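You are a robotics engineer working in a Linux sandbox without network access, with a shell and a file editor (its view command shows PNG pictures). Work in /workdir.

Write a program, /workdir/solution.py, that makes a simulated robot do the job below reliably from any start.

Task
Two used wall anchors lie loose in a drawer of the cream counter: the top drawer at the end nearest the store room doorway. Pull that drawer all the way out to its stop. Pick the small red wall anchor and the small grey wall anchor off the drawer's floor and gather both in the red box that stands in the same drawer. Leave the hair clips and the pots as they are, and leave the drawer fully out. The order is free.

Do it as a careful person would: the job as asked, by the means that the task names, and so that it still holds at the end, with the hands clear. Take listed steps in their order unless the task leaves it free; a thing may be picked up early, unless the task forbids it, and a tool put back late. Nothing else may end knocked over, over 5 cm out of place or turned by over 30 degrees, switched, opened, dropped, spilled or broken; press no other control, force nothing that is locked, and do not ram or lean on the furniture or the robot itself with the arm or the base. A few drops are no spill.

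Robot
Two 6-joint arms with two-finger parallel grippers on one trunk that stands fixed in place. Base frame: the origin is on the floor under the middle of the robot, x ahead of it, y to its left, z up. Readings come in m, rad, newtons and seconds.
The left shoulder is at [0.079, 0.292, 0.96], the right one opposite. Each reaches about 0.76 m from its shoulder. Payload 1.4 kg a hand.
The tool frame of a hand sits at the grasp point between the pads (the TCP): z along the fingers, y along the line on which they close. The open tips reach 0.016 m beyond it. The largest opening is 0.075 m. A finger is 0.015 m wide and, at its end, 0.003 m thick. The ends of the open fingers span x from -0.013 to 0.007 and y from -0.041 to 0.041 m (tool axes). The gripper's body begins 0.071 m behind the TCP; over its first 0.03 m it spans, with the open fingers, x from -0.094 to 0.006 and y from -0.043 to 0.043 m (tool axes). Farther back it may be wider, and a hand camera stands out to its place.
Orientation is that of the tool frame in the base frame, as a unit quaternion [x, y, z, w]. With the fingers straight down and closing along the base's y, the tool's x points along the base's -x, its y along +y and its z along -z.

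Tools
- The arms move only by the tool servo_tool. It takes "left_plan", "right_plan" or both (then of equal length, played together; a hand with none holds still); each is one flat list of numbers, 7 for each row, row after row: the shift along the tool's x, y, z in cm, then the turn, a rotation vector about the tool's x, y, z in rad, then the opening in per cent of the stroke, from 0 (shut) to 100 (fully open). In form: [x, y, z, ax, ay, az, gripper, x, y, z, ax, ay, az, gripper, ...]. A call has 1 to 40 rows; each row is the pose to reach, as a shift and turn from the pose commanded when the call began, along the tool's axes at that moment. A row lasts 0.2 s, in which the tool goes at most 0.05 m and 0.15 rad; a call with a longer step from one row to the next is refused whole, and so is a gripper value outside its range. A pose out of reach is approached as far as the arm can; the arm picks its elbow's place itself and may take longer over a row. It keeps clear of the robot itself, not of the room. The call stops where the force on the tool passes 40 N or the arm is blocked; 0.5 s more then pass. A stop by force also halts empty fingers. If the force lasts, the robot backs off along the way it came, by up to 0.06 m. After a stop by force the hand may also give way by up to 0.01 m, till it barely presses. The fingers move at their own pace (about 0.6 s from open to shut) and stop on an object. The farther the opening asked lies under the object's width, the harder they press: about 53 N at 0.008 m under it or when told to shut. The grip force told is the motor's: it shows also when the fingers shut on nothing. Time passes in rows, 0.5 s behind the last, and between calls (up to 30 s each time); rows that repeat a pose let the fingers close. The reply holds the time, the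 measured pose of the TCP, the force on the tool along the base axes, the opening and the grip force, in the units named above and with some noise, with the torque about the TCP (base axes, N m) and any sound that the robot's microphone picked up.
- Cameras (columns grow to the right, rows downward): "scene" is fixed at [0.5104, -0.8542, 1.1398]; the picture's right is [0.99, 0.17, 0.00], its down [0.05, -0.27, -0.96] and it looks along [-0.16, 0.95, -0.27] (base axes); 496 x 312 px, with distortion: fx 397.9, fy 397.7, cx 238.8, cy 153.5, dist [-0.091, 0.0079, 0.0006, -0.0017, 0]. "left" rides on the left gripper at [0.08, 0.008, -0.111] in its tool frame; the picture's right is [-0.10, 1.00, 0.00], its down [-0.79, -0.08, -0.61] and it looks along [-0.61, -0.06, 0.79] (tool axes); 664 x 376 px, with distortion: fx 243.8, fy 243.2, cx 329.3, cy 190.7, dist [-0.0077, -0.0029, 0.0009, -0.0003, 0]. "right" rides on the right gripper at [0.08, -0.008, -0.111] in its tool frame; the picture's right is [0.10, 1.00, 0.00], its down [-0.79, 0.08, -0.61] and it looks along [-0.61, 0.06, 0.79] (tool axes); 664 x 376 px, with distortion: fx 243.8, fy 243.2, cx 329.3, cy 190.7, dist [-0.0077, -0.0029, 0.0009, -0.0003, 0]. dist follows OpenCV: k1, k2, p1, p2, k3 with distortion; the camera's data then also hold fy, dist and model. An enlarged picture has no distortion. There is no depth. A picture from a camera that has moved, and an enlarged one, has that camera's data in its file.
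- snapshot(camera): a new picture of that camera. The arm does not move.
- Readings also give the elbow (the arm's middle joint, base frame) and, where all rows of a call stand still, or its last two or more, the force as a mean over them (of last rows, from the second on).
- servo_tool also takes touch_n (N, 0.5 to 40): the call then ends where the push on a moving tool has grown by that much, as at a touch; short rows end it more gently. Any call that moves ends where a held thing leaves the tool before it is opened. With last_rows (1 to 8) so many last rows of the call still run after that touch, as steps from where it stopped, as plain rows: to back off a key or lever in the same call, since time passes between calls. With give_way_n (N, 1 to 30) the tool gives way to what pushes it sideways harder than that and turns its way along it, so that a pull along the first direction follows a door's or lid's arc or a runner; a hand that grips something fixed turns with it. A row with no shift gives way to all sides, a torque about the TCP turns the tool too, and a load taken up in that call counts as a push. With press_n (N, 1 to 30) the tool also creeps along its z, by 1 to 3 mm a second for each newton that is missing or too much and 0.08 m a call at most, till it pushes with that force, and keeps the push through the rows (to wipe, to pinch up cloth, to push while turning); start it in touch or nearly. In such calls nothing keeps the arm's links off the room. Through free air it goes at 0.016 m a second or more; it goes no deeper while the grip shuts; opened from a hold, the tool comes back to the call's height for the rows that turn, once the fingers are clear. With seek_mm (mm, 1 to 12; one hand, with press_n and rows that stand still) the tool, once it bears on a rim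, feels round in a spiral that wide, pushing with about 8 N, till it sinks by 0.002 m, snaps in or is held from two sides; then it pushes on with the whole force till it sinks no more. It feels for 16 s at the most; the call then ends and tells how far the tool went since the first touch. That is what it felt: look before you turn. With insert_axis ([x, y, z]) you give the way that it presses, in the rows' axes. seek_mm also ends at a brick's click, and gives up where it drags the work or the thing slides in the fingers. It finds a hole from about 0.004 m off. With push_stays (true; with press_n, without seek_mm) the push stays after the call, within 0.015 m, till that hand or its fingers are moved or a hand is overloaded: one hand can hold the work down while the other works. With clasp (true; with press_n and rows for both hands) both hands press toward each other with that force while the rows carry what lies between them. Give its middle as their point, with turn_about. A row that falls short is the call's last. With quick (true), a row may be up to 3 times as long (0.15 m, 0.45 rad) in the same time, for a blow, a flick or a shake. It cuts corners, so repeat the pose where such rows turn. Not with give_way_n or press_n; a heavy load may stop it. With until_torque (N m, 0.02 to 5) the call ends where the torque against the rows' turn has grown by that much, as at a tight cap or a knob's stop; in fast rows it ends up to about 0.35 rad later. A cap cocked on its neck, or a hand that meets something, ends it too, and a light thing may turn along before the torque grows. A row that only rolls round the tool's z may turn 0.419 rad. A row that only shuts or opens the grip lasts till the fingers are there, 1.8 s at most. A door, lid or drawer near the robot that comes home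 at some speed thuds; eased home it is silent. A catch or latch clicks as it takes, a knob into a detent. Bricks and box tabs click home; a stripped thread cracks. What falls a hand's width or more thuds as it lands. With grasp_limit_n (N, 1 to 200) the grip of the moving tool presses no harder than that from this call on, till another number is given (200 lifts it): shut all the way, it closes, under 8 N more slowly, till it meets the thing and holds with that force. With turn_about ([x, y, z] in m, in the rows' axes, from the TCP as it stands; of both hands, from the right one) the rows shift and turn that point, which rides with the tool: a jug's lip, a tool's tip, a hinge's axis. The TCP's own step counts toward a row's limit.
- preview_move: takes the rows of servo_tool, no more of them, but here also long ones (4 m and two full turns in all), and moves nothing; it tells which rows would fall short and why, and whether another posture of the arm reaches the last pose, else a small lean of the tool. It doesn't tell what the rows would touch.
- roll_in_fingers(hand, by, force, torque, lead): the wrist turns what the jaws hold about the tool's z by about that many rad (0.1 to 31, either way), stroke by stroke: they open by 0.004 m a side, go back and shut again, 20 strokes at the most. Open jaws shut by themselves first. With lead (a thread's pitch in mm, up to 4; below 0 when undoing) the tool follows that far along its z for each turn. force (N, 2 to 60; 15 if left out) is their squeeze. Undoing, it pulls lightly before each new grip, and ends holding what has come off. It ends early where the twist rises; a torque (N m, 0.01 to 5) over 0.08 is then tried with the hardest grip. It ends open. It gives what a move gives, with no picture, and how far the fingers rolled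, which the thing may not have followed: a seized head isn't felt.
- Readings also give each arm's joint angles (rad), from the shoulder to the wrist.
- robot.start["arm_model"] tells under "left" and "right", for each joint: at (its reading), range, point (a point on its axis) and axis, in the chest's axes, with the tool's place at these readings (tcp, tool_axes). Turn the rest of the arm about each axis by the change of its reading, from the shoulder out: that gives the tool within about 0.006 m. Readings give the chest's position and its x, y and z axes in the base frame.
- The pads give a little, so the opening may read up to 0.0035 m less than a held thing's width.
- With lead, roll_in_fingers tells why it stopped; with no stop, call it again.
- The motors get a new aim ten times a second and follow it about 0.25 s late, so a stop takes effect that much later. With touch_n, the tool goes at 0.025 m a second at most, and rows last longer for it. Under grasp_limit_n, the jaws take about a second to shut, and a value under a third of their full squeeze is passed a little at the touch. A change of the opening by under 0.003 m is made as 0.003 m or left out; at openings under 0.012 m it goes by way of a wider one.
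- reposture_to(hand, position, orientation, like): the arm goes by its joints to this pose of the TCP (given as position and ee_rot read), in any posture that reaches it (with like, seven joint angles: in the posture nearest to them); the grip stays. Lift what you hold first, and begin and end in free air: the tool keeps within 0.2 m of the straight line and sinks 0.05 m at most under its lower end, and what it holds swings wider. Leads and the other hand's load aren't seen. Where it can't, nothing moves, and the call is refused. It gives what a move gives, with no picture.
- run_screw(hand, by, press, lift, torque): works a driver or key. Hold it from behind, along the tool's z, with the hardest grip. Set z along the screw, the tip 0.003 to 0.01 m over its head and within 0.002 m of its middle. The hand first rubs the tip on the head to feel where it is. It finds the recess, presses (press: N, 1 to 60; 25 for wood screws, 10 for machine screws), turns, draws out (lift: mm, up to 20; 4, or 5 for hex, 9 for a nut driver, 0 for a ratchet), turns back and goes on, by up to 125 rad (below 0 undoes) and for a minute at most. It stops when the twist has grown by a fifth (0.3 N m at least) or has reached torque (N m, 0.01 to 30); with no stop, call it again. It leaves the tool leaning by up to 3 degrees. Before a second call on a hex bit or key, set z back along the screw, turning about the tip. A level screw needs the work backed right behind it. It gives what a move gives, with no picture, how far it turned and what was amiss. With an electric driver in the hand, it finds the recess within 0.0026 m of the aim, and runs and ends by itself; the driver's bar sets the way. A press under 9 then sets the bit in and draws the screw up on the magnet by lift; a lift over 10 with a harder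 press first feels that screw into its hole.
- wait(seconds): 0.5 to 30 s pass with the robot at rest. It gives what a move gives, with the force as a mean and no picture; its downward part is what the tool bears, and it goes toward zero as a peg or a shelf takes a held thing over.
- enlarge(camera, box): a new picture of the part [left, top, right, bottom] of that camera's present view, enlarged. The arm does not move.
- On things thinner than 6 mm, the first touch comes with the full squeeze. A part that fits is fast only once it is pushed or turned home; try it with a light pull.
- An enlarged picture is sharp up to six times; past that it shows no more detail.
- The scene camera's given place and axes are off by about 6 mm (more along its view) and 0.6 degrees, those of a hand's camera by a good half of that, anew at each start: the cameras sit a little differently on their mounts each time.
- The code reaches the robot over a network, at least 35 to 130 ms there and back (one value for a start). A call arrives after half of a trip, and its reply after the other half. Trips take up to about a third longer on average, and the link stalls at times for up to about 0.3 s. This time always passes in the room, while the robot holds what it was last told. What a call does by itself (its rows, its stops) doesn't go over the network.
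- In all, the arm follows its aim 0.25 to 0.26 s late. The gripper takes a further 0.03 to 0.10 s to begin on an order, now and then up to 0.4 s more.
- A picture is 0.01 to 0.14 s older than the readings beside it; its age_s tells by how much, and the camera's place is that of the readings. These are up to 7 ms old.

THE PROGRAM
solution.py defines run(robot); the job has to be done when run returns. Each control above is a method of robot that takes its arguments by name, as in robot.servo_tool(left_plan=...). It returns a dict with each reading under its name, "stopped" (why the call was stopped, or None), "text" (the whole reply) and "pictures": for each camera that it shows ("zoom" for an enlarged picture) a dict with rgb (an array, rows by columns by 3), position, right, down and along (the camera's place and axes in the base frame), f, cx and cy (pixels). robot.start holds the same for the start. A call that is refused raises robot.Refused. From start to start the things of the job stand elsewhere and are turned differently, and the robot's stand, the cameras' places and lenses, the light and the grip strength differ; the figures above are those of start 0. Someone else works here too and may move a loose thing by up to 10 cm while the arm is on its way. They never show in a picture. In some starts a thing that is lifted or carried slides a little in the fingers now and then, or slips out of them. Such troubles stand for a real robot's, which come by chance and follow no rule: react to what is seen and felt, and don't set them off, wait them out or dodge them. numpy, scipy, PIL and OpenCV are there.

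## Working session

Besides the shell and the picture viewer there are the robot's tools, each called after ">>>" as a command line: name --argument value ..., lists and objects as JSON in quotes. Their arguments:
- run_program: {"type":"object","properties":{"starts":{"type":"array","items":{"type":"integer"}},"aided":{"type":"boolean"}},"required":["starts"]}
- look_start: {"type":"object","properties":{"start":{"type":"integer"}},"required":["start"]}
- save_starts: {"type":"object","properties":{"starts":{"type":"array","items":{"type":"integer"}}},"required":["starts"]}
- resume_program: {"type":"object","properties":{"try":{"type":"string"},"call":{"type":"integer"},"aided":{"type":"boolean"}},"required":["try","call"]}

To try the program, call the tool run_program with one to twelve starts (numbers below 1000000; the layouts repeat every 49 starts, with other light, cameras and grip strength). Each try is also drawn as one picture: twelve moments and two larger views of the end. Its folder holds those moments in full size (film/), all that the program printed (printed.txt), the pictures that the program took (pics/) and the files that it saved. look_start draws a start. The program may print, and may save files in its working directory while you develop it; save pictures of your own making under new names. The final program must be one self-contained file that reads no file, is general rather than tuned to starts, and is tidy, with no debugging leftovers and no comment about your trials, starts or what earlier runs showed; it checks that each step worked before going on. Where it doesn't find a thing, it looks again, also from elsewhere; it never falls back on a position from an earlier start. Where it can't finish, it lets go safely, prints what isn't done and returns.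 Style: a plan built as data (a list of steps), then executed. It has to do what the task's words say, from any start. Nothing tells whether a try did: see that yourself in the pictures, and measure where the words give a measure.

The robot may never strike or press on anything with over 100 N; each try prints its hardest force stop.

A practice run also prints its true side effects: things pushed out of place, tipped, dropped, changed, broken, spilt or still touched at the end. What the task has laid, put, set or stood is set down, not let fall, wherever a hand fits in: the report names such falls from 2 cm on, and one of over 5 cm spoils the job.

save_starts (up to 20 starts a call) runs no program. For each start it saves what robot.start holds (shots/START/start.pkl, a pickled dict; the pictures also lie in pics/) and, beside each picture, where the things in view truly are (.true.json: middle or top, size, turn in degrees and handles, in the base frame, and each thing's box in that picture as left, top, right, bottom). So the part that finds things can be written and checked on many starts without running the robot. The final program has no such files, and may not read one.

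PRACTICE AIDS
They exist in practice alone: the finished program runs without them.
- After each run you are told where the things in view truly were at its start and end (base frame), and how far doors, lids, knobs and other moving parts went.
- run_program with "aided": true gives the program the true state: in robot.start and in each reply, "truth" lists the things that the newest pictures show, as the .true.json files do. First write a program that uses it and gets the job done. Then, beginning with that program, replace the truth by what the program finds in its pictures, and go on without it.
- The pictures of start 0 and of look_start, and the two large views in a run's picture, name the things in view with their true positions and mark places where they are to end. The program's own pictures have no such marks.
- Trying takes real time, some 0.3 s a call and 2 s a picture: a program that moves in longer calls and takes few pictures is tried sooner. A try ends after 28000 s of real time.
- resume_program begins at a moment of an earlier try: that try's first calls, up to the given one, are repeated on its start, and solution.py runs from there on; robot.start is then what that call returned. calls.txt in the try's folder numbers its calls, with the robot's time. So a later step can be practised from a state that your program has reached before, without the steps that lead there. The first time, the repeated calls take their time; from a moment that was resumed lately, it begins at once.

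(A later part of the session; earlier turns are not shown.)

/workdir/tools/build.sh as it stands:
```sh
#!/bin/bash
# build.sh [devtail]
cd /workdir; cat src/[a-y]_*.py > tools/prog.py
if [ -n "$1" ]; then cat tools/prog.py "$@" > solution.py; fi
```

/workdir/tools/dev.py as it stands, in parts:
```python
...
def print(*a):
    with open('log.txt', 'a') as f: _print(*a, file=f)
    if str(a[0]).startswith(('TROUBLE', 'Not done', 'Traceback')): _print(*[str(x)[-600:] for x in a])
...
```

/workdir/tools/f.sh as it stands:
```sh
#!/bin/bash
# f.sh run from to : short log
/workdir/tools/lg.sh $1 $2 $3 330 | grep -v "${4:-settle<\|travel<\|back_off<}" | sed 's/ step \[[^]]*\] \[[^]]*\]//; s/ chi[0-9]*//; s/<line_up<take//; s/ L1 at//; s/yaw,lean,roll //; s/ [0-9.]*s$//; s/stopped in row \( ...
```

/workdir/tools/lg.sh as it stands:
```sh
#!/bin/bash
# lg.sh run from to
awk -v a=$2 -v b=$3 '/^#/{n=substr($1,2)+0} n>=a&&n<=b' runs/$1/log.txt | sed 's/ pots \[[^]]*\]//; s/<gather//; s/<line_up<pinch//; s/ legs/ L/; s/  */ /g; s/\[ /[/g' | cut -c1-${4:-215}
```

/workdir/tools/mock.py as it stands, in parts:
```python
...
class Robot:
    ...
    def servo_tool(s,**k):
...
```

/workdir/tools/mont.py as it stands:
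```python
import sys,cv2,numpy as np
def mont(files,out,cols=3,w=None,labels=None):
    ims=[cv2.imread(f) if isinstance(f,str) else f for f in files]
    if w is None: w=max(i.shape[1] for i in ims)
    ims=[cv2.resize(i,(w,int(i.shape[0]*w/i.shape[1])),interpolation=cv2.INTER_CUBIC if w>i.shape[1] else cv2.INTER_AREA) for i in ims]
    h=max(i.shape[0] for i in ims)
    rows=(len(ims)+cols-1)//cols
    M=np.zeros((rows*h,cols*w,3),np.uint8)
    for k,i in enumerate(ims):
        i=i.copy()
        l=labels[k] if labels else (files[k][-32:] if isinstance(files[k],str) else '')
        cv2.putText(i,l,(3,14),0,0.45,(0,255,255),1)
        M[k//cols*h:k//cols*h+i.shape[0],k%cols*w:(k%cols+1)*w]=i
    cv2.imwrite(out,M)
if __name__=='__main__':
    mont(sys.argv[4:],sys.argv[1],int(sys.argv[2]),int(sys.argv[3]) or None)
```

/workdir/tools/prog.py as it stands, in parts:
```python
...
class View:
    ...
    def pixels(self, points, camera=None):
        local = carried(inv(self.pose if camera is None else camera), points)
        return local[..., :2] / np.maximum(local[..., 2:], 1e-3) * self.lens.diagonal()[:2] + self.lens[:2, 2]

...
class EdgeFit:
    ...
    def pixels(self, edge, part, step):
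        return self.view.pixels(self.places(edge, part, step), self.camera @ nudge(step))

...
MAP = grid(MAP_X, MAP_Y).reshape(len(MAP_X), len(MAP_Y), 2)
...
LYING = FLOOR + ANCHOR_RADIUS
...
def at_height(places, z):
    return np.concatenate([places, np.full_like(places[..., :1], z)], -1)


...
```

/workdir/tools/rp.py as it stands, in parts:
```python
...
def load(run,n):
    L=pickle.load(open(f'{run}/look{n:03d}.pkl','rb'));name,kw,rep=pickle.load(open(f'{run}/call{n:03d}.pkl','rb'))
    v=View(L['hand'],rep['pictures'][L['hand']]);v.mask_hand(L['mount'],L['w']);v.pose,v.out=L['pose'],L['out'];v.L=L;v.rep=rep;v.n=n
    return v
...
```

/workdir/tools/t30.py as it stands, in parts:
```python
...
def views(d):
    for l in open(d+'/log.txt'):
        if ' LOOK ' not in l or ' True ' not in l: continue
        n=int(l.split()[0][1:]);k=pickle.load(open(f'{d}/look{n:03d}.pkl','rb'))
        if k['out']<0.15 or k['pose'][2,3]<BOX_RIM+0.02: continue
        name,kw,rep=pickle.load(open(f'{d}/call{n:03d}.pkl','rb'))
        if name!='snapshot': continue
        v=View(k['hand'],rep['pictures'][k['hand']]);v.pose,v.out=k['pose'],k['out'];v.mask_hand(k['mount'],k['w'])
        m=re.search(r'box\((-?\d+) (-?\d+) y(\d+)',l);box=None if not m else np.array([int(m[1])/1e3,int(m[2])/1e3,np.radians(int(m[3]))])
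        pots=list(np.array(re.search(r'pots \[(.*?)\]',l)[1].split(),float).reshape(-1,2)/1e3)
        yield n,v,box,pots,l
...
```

View /workdir/view/a.png

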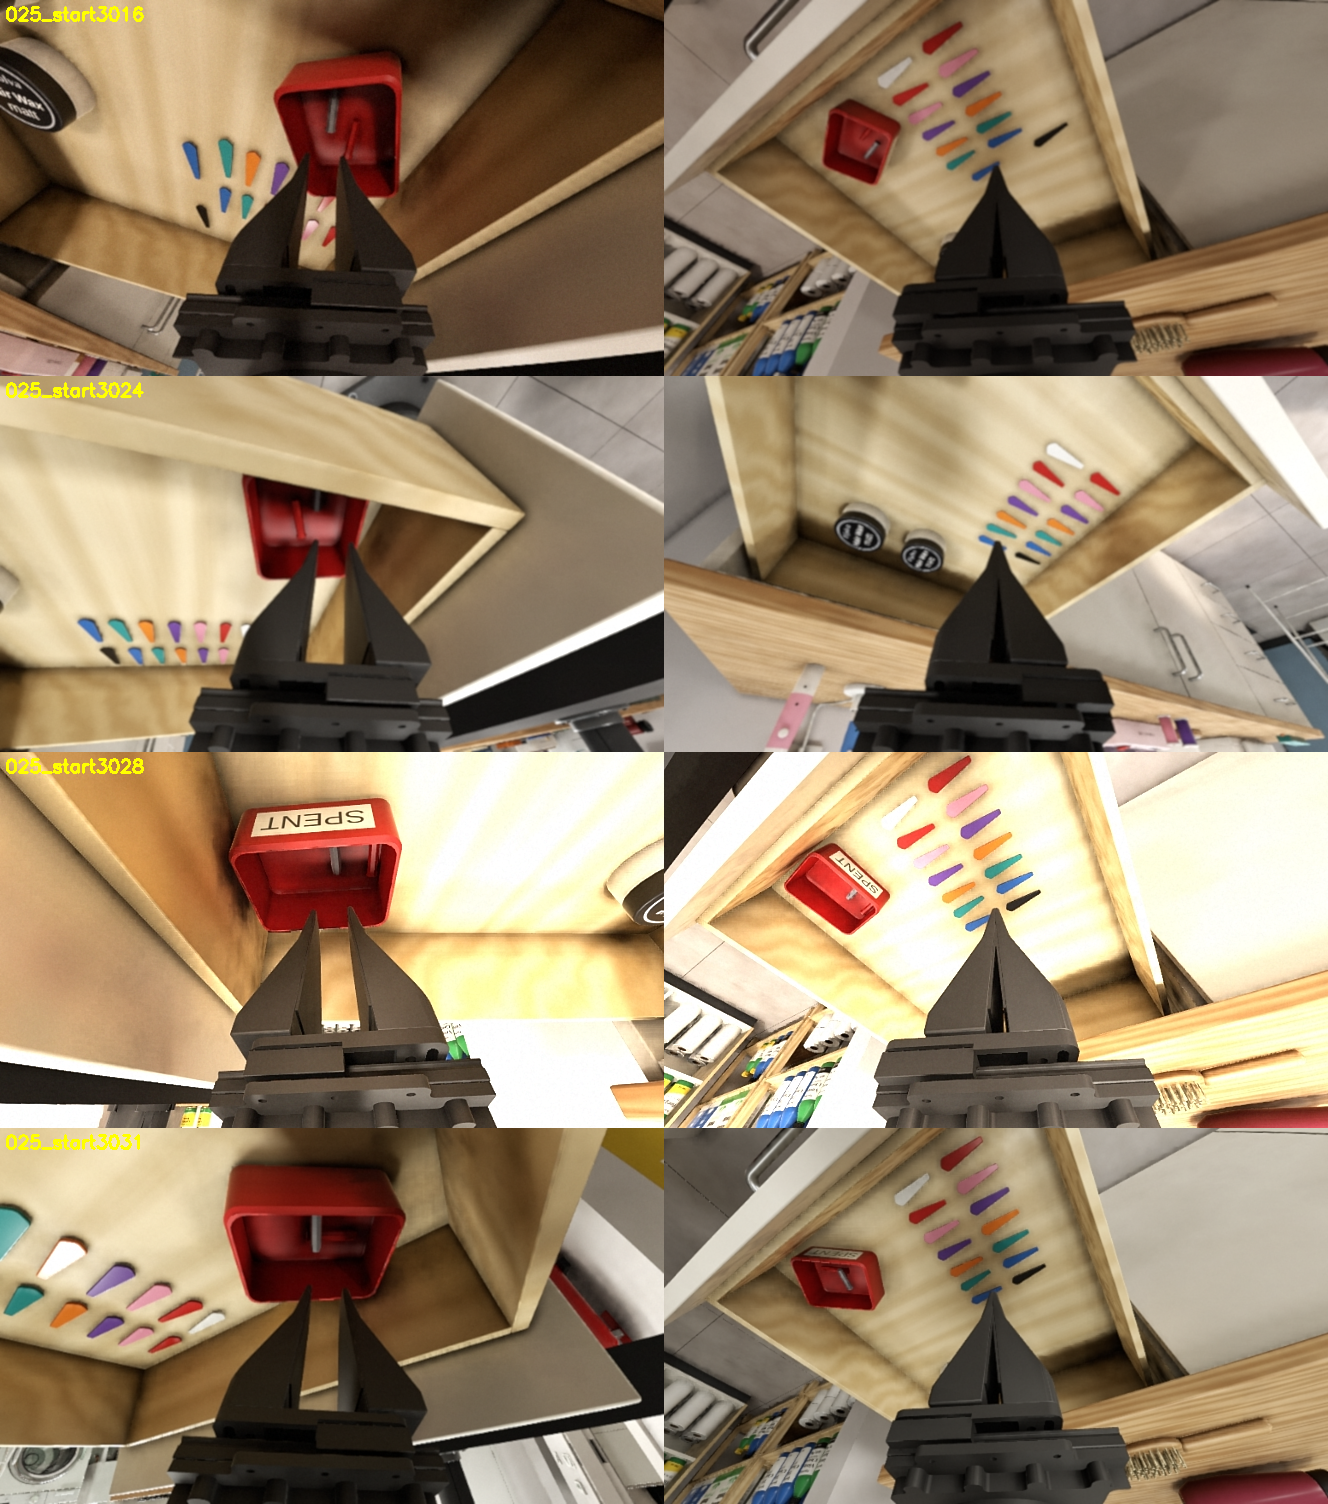

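```bash
cd /workdir; export OMP_NUM_THREADS=1; tools/f.sh 025_start3016 0 28 "zzz" | cut -c1-170; cat > tools/t46.py <<'EOF'
# t46.py RUN : top-down maps of all looks with the drawer out
import sys;sys.path.insert(0,'tools')
from t30 import *
d='runs/'+sys.argv[1];tiles=[]
for n,v,box,pots,l in views(d):
    rgb=pickle.load(open(f'{d}/call{n:03d}.pkl','rb'))[2]['pictures'][v.hand]['rgb']
    px=v.pixels(at_height(MAP-[v.out,0],LYING)).astype(np.float32)
    m=cv2.remap(v.rgb,px[...,0],px[...,1],cv2.INTER_LINEAR)[30:400,20:460][::-1,::-1].copy()
    m=cv2.resize(m,None,fx=.72,fy=.72,interpolation=cv2.INTER_AREA);cv2.putText(m,str(n),(4,16),0,0.55,(255,255,0),2);tiles.append(m)
    if len(tiles)>=int(sys.argv[2]):break
while len(tiles)%4: tiles.append(0*tiles[0])
cv2.imwrite('view/a.png',np.vstack([np.hstack(tiles[i:i+4]) for i in range(0,len(tiles),4)])[...,::-1])
EOF
python tools/t46.py 025_start3016 16
```

```text
#2 LOOK l True 159/165 out 0.0 TRUE out 0.0
#3 LOOK r True 145/160 out -0.0 TRUE out 0.0
#4 t14 r travel<park<pull_handle [-394.7 -420.7 1029.7] lag [1.9 -1.3 -0.3] 0.3d F [1.8 -0.3 0.8] w 75.0 
#5 t20 l travel<pull_handle [-70.8 1.4 845.7] lag [-0.1 1.4 4. ] 0.9d F [-2.6 3.5 1.6] w 38.1 
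#6 LOOK l True 127/179 out -0.1 TRUE out 0.0
#7 t24 l settle<pull_handle [-23.2 0. 798.7] lag [-2. 0. 6.5] 0.2d F [-4.7 4.2 2.1] w 38.1 
#8 t26 l settle<pull_handle [-21.6 -0.4 792.7] lag [-2. -0.4 6. ] 0.4d F [-5.1 3.9 1.4] w 38.1 
#9 t28 l settle<pull_handle [-1.2 -1.5 777.7] lag [-1.2 -1.5 6.7] 0.6d F [-4.7 3. 1.9] w 38.1 
#10 t30 l settle<pull_handle [1.3 -0.4 772.9] lag [0.3 -1.7 7.6] 0.4d F [-4.6 2.9 2.2] w 38.1 
#11 t32 l grip<pull_handle [1.8 -1.6 773.3] lag [0.9 -2.9 8. ] 0.8d F [-1.1 0.5 1.7] w 10.2 
#12 t40 l pull_handle [-280.7 -5.9 772.5] lag [19.4 -5.9 1.5] 4.1d F [5.5 -2.8 1.1] w 10.2 
#13 t42 l pull_handle [2. -5.4 772.8] lag [2. 0.5 0.3] 0.3d F [-1.2 2.8 0.2] w 10.2 
#14 t44 l grip<pull_handle [2. -5.4 772.8] lag [2. 0.5 0.3] 0.3d F [-0.7 1.1 -0.4] w 38.2 
#15 t46 l back_off<pull_handle [-14.4 -5.3 802.9] lag [0.1 -0.3 -6.3] 0.4d F [1.6 -2.9 -2.6] w 38.2 
#16 LOOK l True 98/159 out 276.9 TRUE out 278.5
#18 t57 l travel<draw_to_stop L3 at [87.7 58.9 905.5] lag [1.1 -1.1 5.5] 0.8d F [0.1 0. 1. ] w 0.0 
#19 LOOK l True 297/338 out 277.1 box(134 -86 y120) grey(298 -193 y125 n1) TRUE out 278.5 w(285 -27 700 y158) s(138 -89 719 y120) w(296 -191 700 y122)
#20 t62 l settle<draw_to_stop [87.8 58.7 903.7] lag [1.2 -1.3 3.7] 0.8d F [1.8 -1.1 0.8] w 0.0 
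#21 t65 l settle<draw_to_stop [88. 58.3 826.1] lag [1.4 -1.7 5.1] 1.1d F [0.4 1. 2.2] w 0.0 
#22 t70 l draw_to_stop [-18.2 60.9 817.3] lag [16.1 0.9 -3.7] 2.7d F [6.8 -0.3 -1.7] w 0.0 
#23 t72 l draw_to_stop [-32.3 60.8 817.5] lag [17. 0.8 -3.5] 2.9d F [6.9 -1.8 -1. ] w 0.0 
#24 t74 l draw_to_stop [-50. 60.6 817.5] lag [14.3 0.6 -3.5] 2.7d F [5.1 -1.5 -1.7] w 0.0 
#25 t77 l draw_to_stop [-54. 60.1 817.8] lag [25.3 0.1 -3.2] 5.1d F [8.1 0.3 -2.6] w 0.0 
#26 t79 l draw_to_stop [-53.2 59.7 818. ] lag [41.2 -0.3 -3. ] 8.2d F [12. 0.9 -2.6] w 0.0 
#27 t84 l back_off<draw_to_stop L2 at [86.3 60.8 891.8] lag [-3.5 1.1 -6.2] 1.1d F [-1.1 1.3 -3.1] w 0.0 
#28 LOOK l True 305/333 out 389.1 box(134 -87 y122) red(283 -26 y158 n1) grey(298 -193 y125 n1) TRUE out 390.0 w(284 -27 700 y158) s(137 -89 719 y120) w(296 -191 700 y122
```

View /workdir/view/a.png

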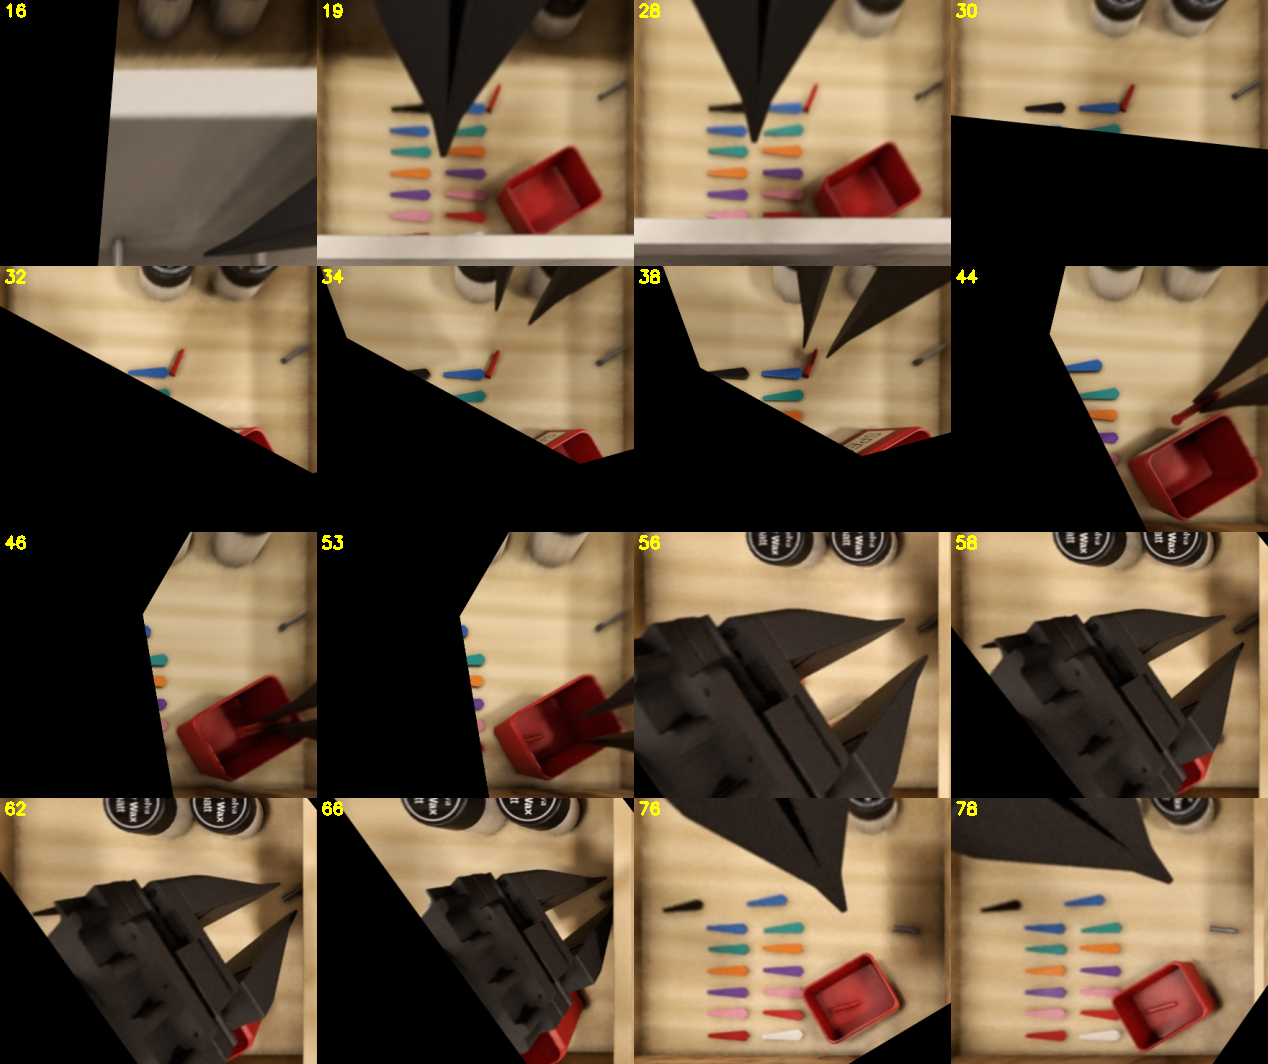

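```bash
cd /workdir; export OMP_NUM_THREADS=1; cat tools/rp.py; tools/build.sh; python - <<'EOF'
import pickle,cv2,numpy as np
ims=[]
for n in (34,38,44):
    rep=pickle.load(open(f'runs/025_start3016/call{n:03d}.pkl','rb'))[2];ims.append(cv2.resize(rep['pictures']['left']['rgb'][0:260,170:490],None,fx=1.5,fy=1.5,interpolation=cv2.INTER_CUBIC))
cv2.imwrite('view/b.png',np.hstack(ims)[...,::-1])
for n in (32,38,44,76,101):
    rep=pickle.load(open(f'runs/025_start3016/call{n:03d}.pkl','rb'))[2]
    print(n,[(np.round(t['centre'],3).tolist(),t['yaw'],t.get('size')) for t in rep['truth'] if 'clip' in t['name'] and t['centre'][0]>0.46])
EOF
```

```text
"""replay helpers: load looks of a run"""
import sys;sys.path.insert(0,'tools')
from prog import *
import pickle,glob,time,os
from mont import mont
np.set_printoptions(precision=1,suppress=True,linewidth=220)
def load(run,n):
    L=pickle.load(open(f'{run}/look{n:03d}.pkl','rb'));name,kw,rep=pickle.load(open(f'{run}/call{n:03d}.pkl','rb'))
    v=View(L['hand'],rep['pictures'][L['hand']]);v.mask_hand(L['mount'],L['w']);v.pose,v.out=L['pose'],L['out'];v.L=L;v.rep=rep;v.n=n
    return v
def looks(run): return sorted(int(f[-7:-4]) for f in glob.glob(run+'/look*.pkl'))
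def overlay(v,k=1.5):
    im=cv2.resize(v.rgb[:,:,::-1],None,fx=k,fy=k,interpolation=cv2.INTER_CUBIC)
    m=cv2.resize(v.blocked,im.shape[1::-1]);im[cv2.morphologyEx(m,cv2.MORPH_GRADIENT,np.ones((2,2)))>0]=(255,255,0)
    f=EdgeFit(v,None,v.pose,v.out,np.eye(7),np.zeros((0,2,3)));s=np.zeros(7);e,p=f.stations(s)
    if len(e):
        t,nr,pl=f.measure(e,p,s,3);at=f.pixels(e,p,s);ok=(pl>0)&(np.abs(dot(at-t,nr))<1)
        for u,o in zip(at,ok): cv2.circle(im,tuple(np.round(((u+0.5)*k-0.5)*16).astype(int)),20,(0,255,0) if o else (255,0,255),-1,cv2.LINE_AA,4)
    return im
if __name__=='__main__':
    run=sys.argv[1];ns=[int(a) for a in sys.argv[2:]]
    mont([overlay(load(run,n)) for n in ns],'view/a.png',2,labels=[str(n) for n in ns])
32 [([0.475, 0.013, 0.699], -90.0, [0.057, 0.012, 0.005]), ([0.475, 0.088, 0.699], -88.0, [0.057, 0.012, 0.005])]
38 [([0.475, 0.013, 0.699], -90.0, [0.057, 0.012, 0.005]), ([0.475, 0.088, 0.699], -88.0, [0.057, 0.012, 0.005])]
44 [([0.481, 0.035, 0.699], -83.0, [0.057, 0.012, 0.005])]
76 [([0.481, 0.035, 0.699], -83.0, [0.057, 0.012, 0.005])]
101 [([0.474, 0.151, 0.699], -81.0, [0.057, 0.012, 0.005])]
```

View /workdir/view/b.png

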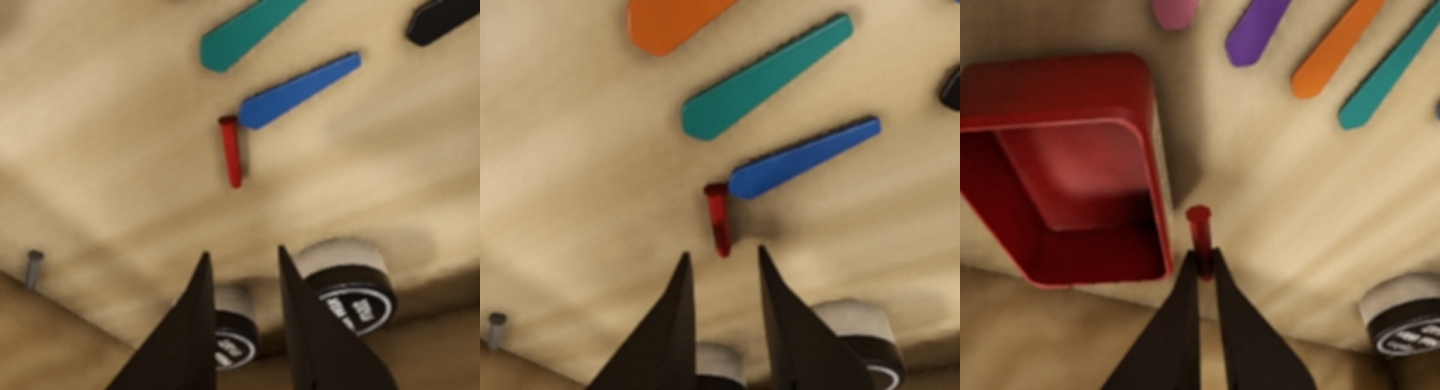

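```bash
cd /workdir; sed -n 36,45p runs/025_start3016/calls.txt | cut -c1-200; cat > tools/x1.py <<'EOF'
import numpy as np
def show(robot, tag):
    t = robot.snapshot(camera="left")["truth"]
    print(tag, [(t_["name"][:1], np.round(np.array(t_["centre"]) * 1000).astype(int).tolist(), t_["yaw"]) for t_ in t if ("clip" in t_["name"] and t_["centre"][0] > 0.46) or ("anchor" in t_["name"] and t_["centre"][1] > -0.1)])
def hold(robot, w, n=6, **k):
    r = robot.servo_tool(left_plan=[0, 0, 0, 0, 0, 0, 100 * w / 75] * n, **k); return "w%.1f f%.1f t%.1f" % (r["left_grip_width"] * 1000, r["left_grasp_force"], r["clock"])
def run(robot):
    show(robot, "down")
    show(robot, hold(robot, 14.6))
    show(robot, hold(robot, 0, grasp_limit_n=25))
    robot.servo_tool(left_plan=sum([[0, 0, -z, 0, 0, 0, 0] for z in (0.3, 1, 2, 3, 4, 5, 5)], []))
    show(robot, "up")
EOF
cp tools/x1.py solution.py
```

```text
36 113.2 s servo_tool
37 114.9 s servo_tool
38 115.0 s snapshot
39 119.1 s servo_tool
40 121.1 s servo_tool
41 123.3 s servo_tool
42 127.0 s servo_tool
43 130.5 s servo_tool
44 130.5 s snapshot
45 137.1 s servo_tool
```

>>> resume_program --try "025_start3016" --call 39 --aided true

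```text
start 3016: the program ran to its end; ended at 125 s after 7 calls; force stops 0; side effects: plug is still touched; picture: runs/026_start3016/film.png
truly, at the start (base frame, m): grooming counter far right top drawer middle [0.809, 0.0, 0.729], slid to 0.0 (shut 0.0, open 0.39); hair brush middle [0.71, 0.212, 0.895], turned -88.0 degrees
truly, at the end (base frame, m): grooming counter far right top drawer middle [0.419, 0.0, 0.729], slid to 0.39 (shut 0.0, open 0.39); wall anchor middle [0.47, -0.013, 0.726], turned 157.0 degrees; spent battery box middle [0.342, -0.089, 0.719], turned 120.0 degrees; wall anchor middle [0.501, -0.191, 0.7], turned 122.0 degrees; hair clip middle [0.443, 0.011, 0.699], turned -85.0 degrees; hair clip middle [0.487, 0.034, 0.699], turned -61.0 degrees; hair clip middle [0.416, 0.013, 0.699], turned -91.0 degrees; hair clip middle [0.385, 0.012, 0.699], turned -92.0 degrees; hair clip middle [0.444, 0.09, 0.699], turned -92.0 degrees; hair clip middle [0.415, 0.088, 0.699], turned -91.0 degrees; hair clip middle [0.355, 0.012, 0.699], turned -92.0 degrees; hair wax pot middle [0.61, -0.01, 0.716], turned 180.0 degrees; hair clip middle [0.385, 0.089, 0.699], turned -90.0 degrees; hair clip middle [0.472, 0.13, 0.699], turned -87.0 degrees; hair clip middle [0.325, 0.012, 0.699], turned -95.0 degrees; hair clip middle [0.355, 0.089, 0.699], turned -91.0 degrees
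truly, parts that move: grooming counter far right top drawer slides from 0 (shut) to 390 (open) mm: 0 at the start, 0 to 390 on the way, 390 at the end; grooming counter far right second drawer slides from 0 (shut) to 390 (open) mm: 0 at the start, 0 to 0 on the way, 0 at the end
down [('w', [489, -27, 700], 158.0), ('h', [475, 13, 699], -90.0), ('h', [475, 88, 699], -88.0)]
w15.0 f0.3 t121.2 [('w', [489, -27, 700], 158.0), ('h', [475, 13, 699], -90.0), ('h', [475, 88, 699], -88.0)]
w7.7 f40.7 t123.4 [('w', [490, -26, 700], 157.0), ('h', [487, 34, 699], -61.0), ('h', [472, 130, 699], -87.0)]
up [('w', [470, -13, 726], 157.0), ('h', [487, 34, 699], -61.0), ('h', [472, 130, 699], -87.0)]
```

```bash
cd /workdir; python - <<'EOF'
s=open('tools/x1.py').read()
s=s.replace('''    show(robot, hold(robot, 0, grasp_limit_n=25))
''','''    show(robot, hold(robot, 0, 12, grasp_limit_n=5))
    show(robot, hold(robot, 0, grasp_limit_n=25))
''')
open('solution.py','w').write(s)
EOF
```

```text
(no output)
```

>>> resume_program --try "025_start3016" --call 39 --aided true

```text
start 3016: the program ran to its end; ended at 128 s after 9 calls; force stops 0; side effects: plug is still touched; picture: runs/027_start3016/film.png
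truly, at the start (base frame, m): grooming counter far right top drawer middle [0.809, 0.0, 0.729], slid to 0.0 (shut 0.0, open 0.39); hair brush middle [0.71, 0.212, 0.895], turned -88.0 degrees
truly, at the end (base frame, m): grooming counter far right top drawer middle [0.419, 0.0, 0.729], slid to 0.39 (shut 0.0, open 0.39); wall anchor middle [0.472, -0.015, 0.728], turned 157.0 degrees; spent battery box middle [0.342, -0.089, 0.719], turned 120.0 degrees; wall anchor middle [0.501, -0.191, 0.7], turned 122.0 degrees; hair clip middle [0.443, 0.011, 0.699], turned -85.0 degrees; hair clip middle [0.479, 0.033, 0.699], turned -85.0 degrees; hair clip middle [0.416, 0.013, 0.699], turned -91.0 degrees; hair clip middle [0.385, 0.012, 0.699], turned -92.0 degrees; hair clip middle [0.444, 0.09, 0.699], turned -92.0 degrees; hair clip middle [0.415, 0.088, 0.699], turned -91.0 degrees; hair clip middle [0.355, 0.012, 0.699], turned -92.0 degrees; hair wax pot middle [0.61, -0.01, 0.716], turned 180.0 degrees; hair clip middle [0.385, 0.089, 0.699], turned -90.0 degrees; hair clip middle [0.473, 0.135, 0.699], turned -69.0 degrees; hair clip middle [0.325, 0.012, 0.699], turned -95.0 degrees; hair wax pot middle [0.61, -0.11, 0.716], turned 180.0 degrees
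truly, parts that move: grooming counter far right top drawer slides from 0 (shut) to 390 (open) mm: 0 at the start, 0 to 390 on the way, 390 at the end
down [('w', [489, -27, 700], 158.0), ('h', [475, 13, 699], -90.0), ('h', [475, 88, 699], -88.0)]
w15.0 f0.3 t121.2 [('w', [489, -27, 700], 158.0), ('h', [475, 13, 699], -90.0), ('h', [475, 88, 699], -88.0)]
w8.2 f9.2 t124.6 [('w', [489, -26, 700], 157.0), ('h', [479, 33, 699], -85.0), ('h', [473, 135, 699], -69.0)]
w7.8 f25.4 t126.4 [('w', [489, -26, 701], 157.0), ('h', [479, 33, 699], -85.0), ('h', [473, 135, 699], -69.0)]
up [('w', [472, -15, 728], 157.0), ('h', [479, 33, 699], -85.0), ('h', [473, 135, 699], -69.0)]
```

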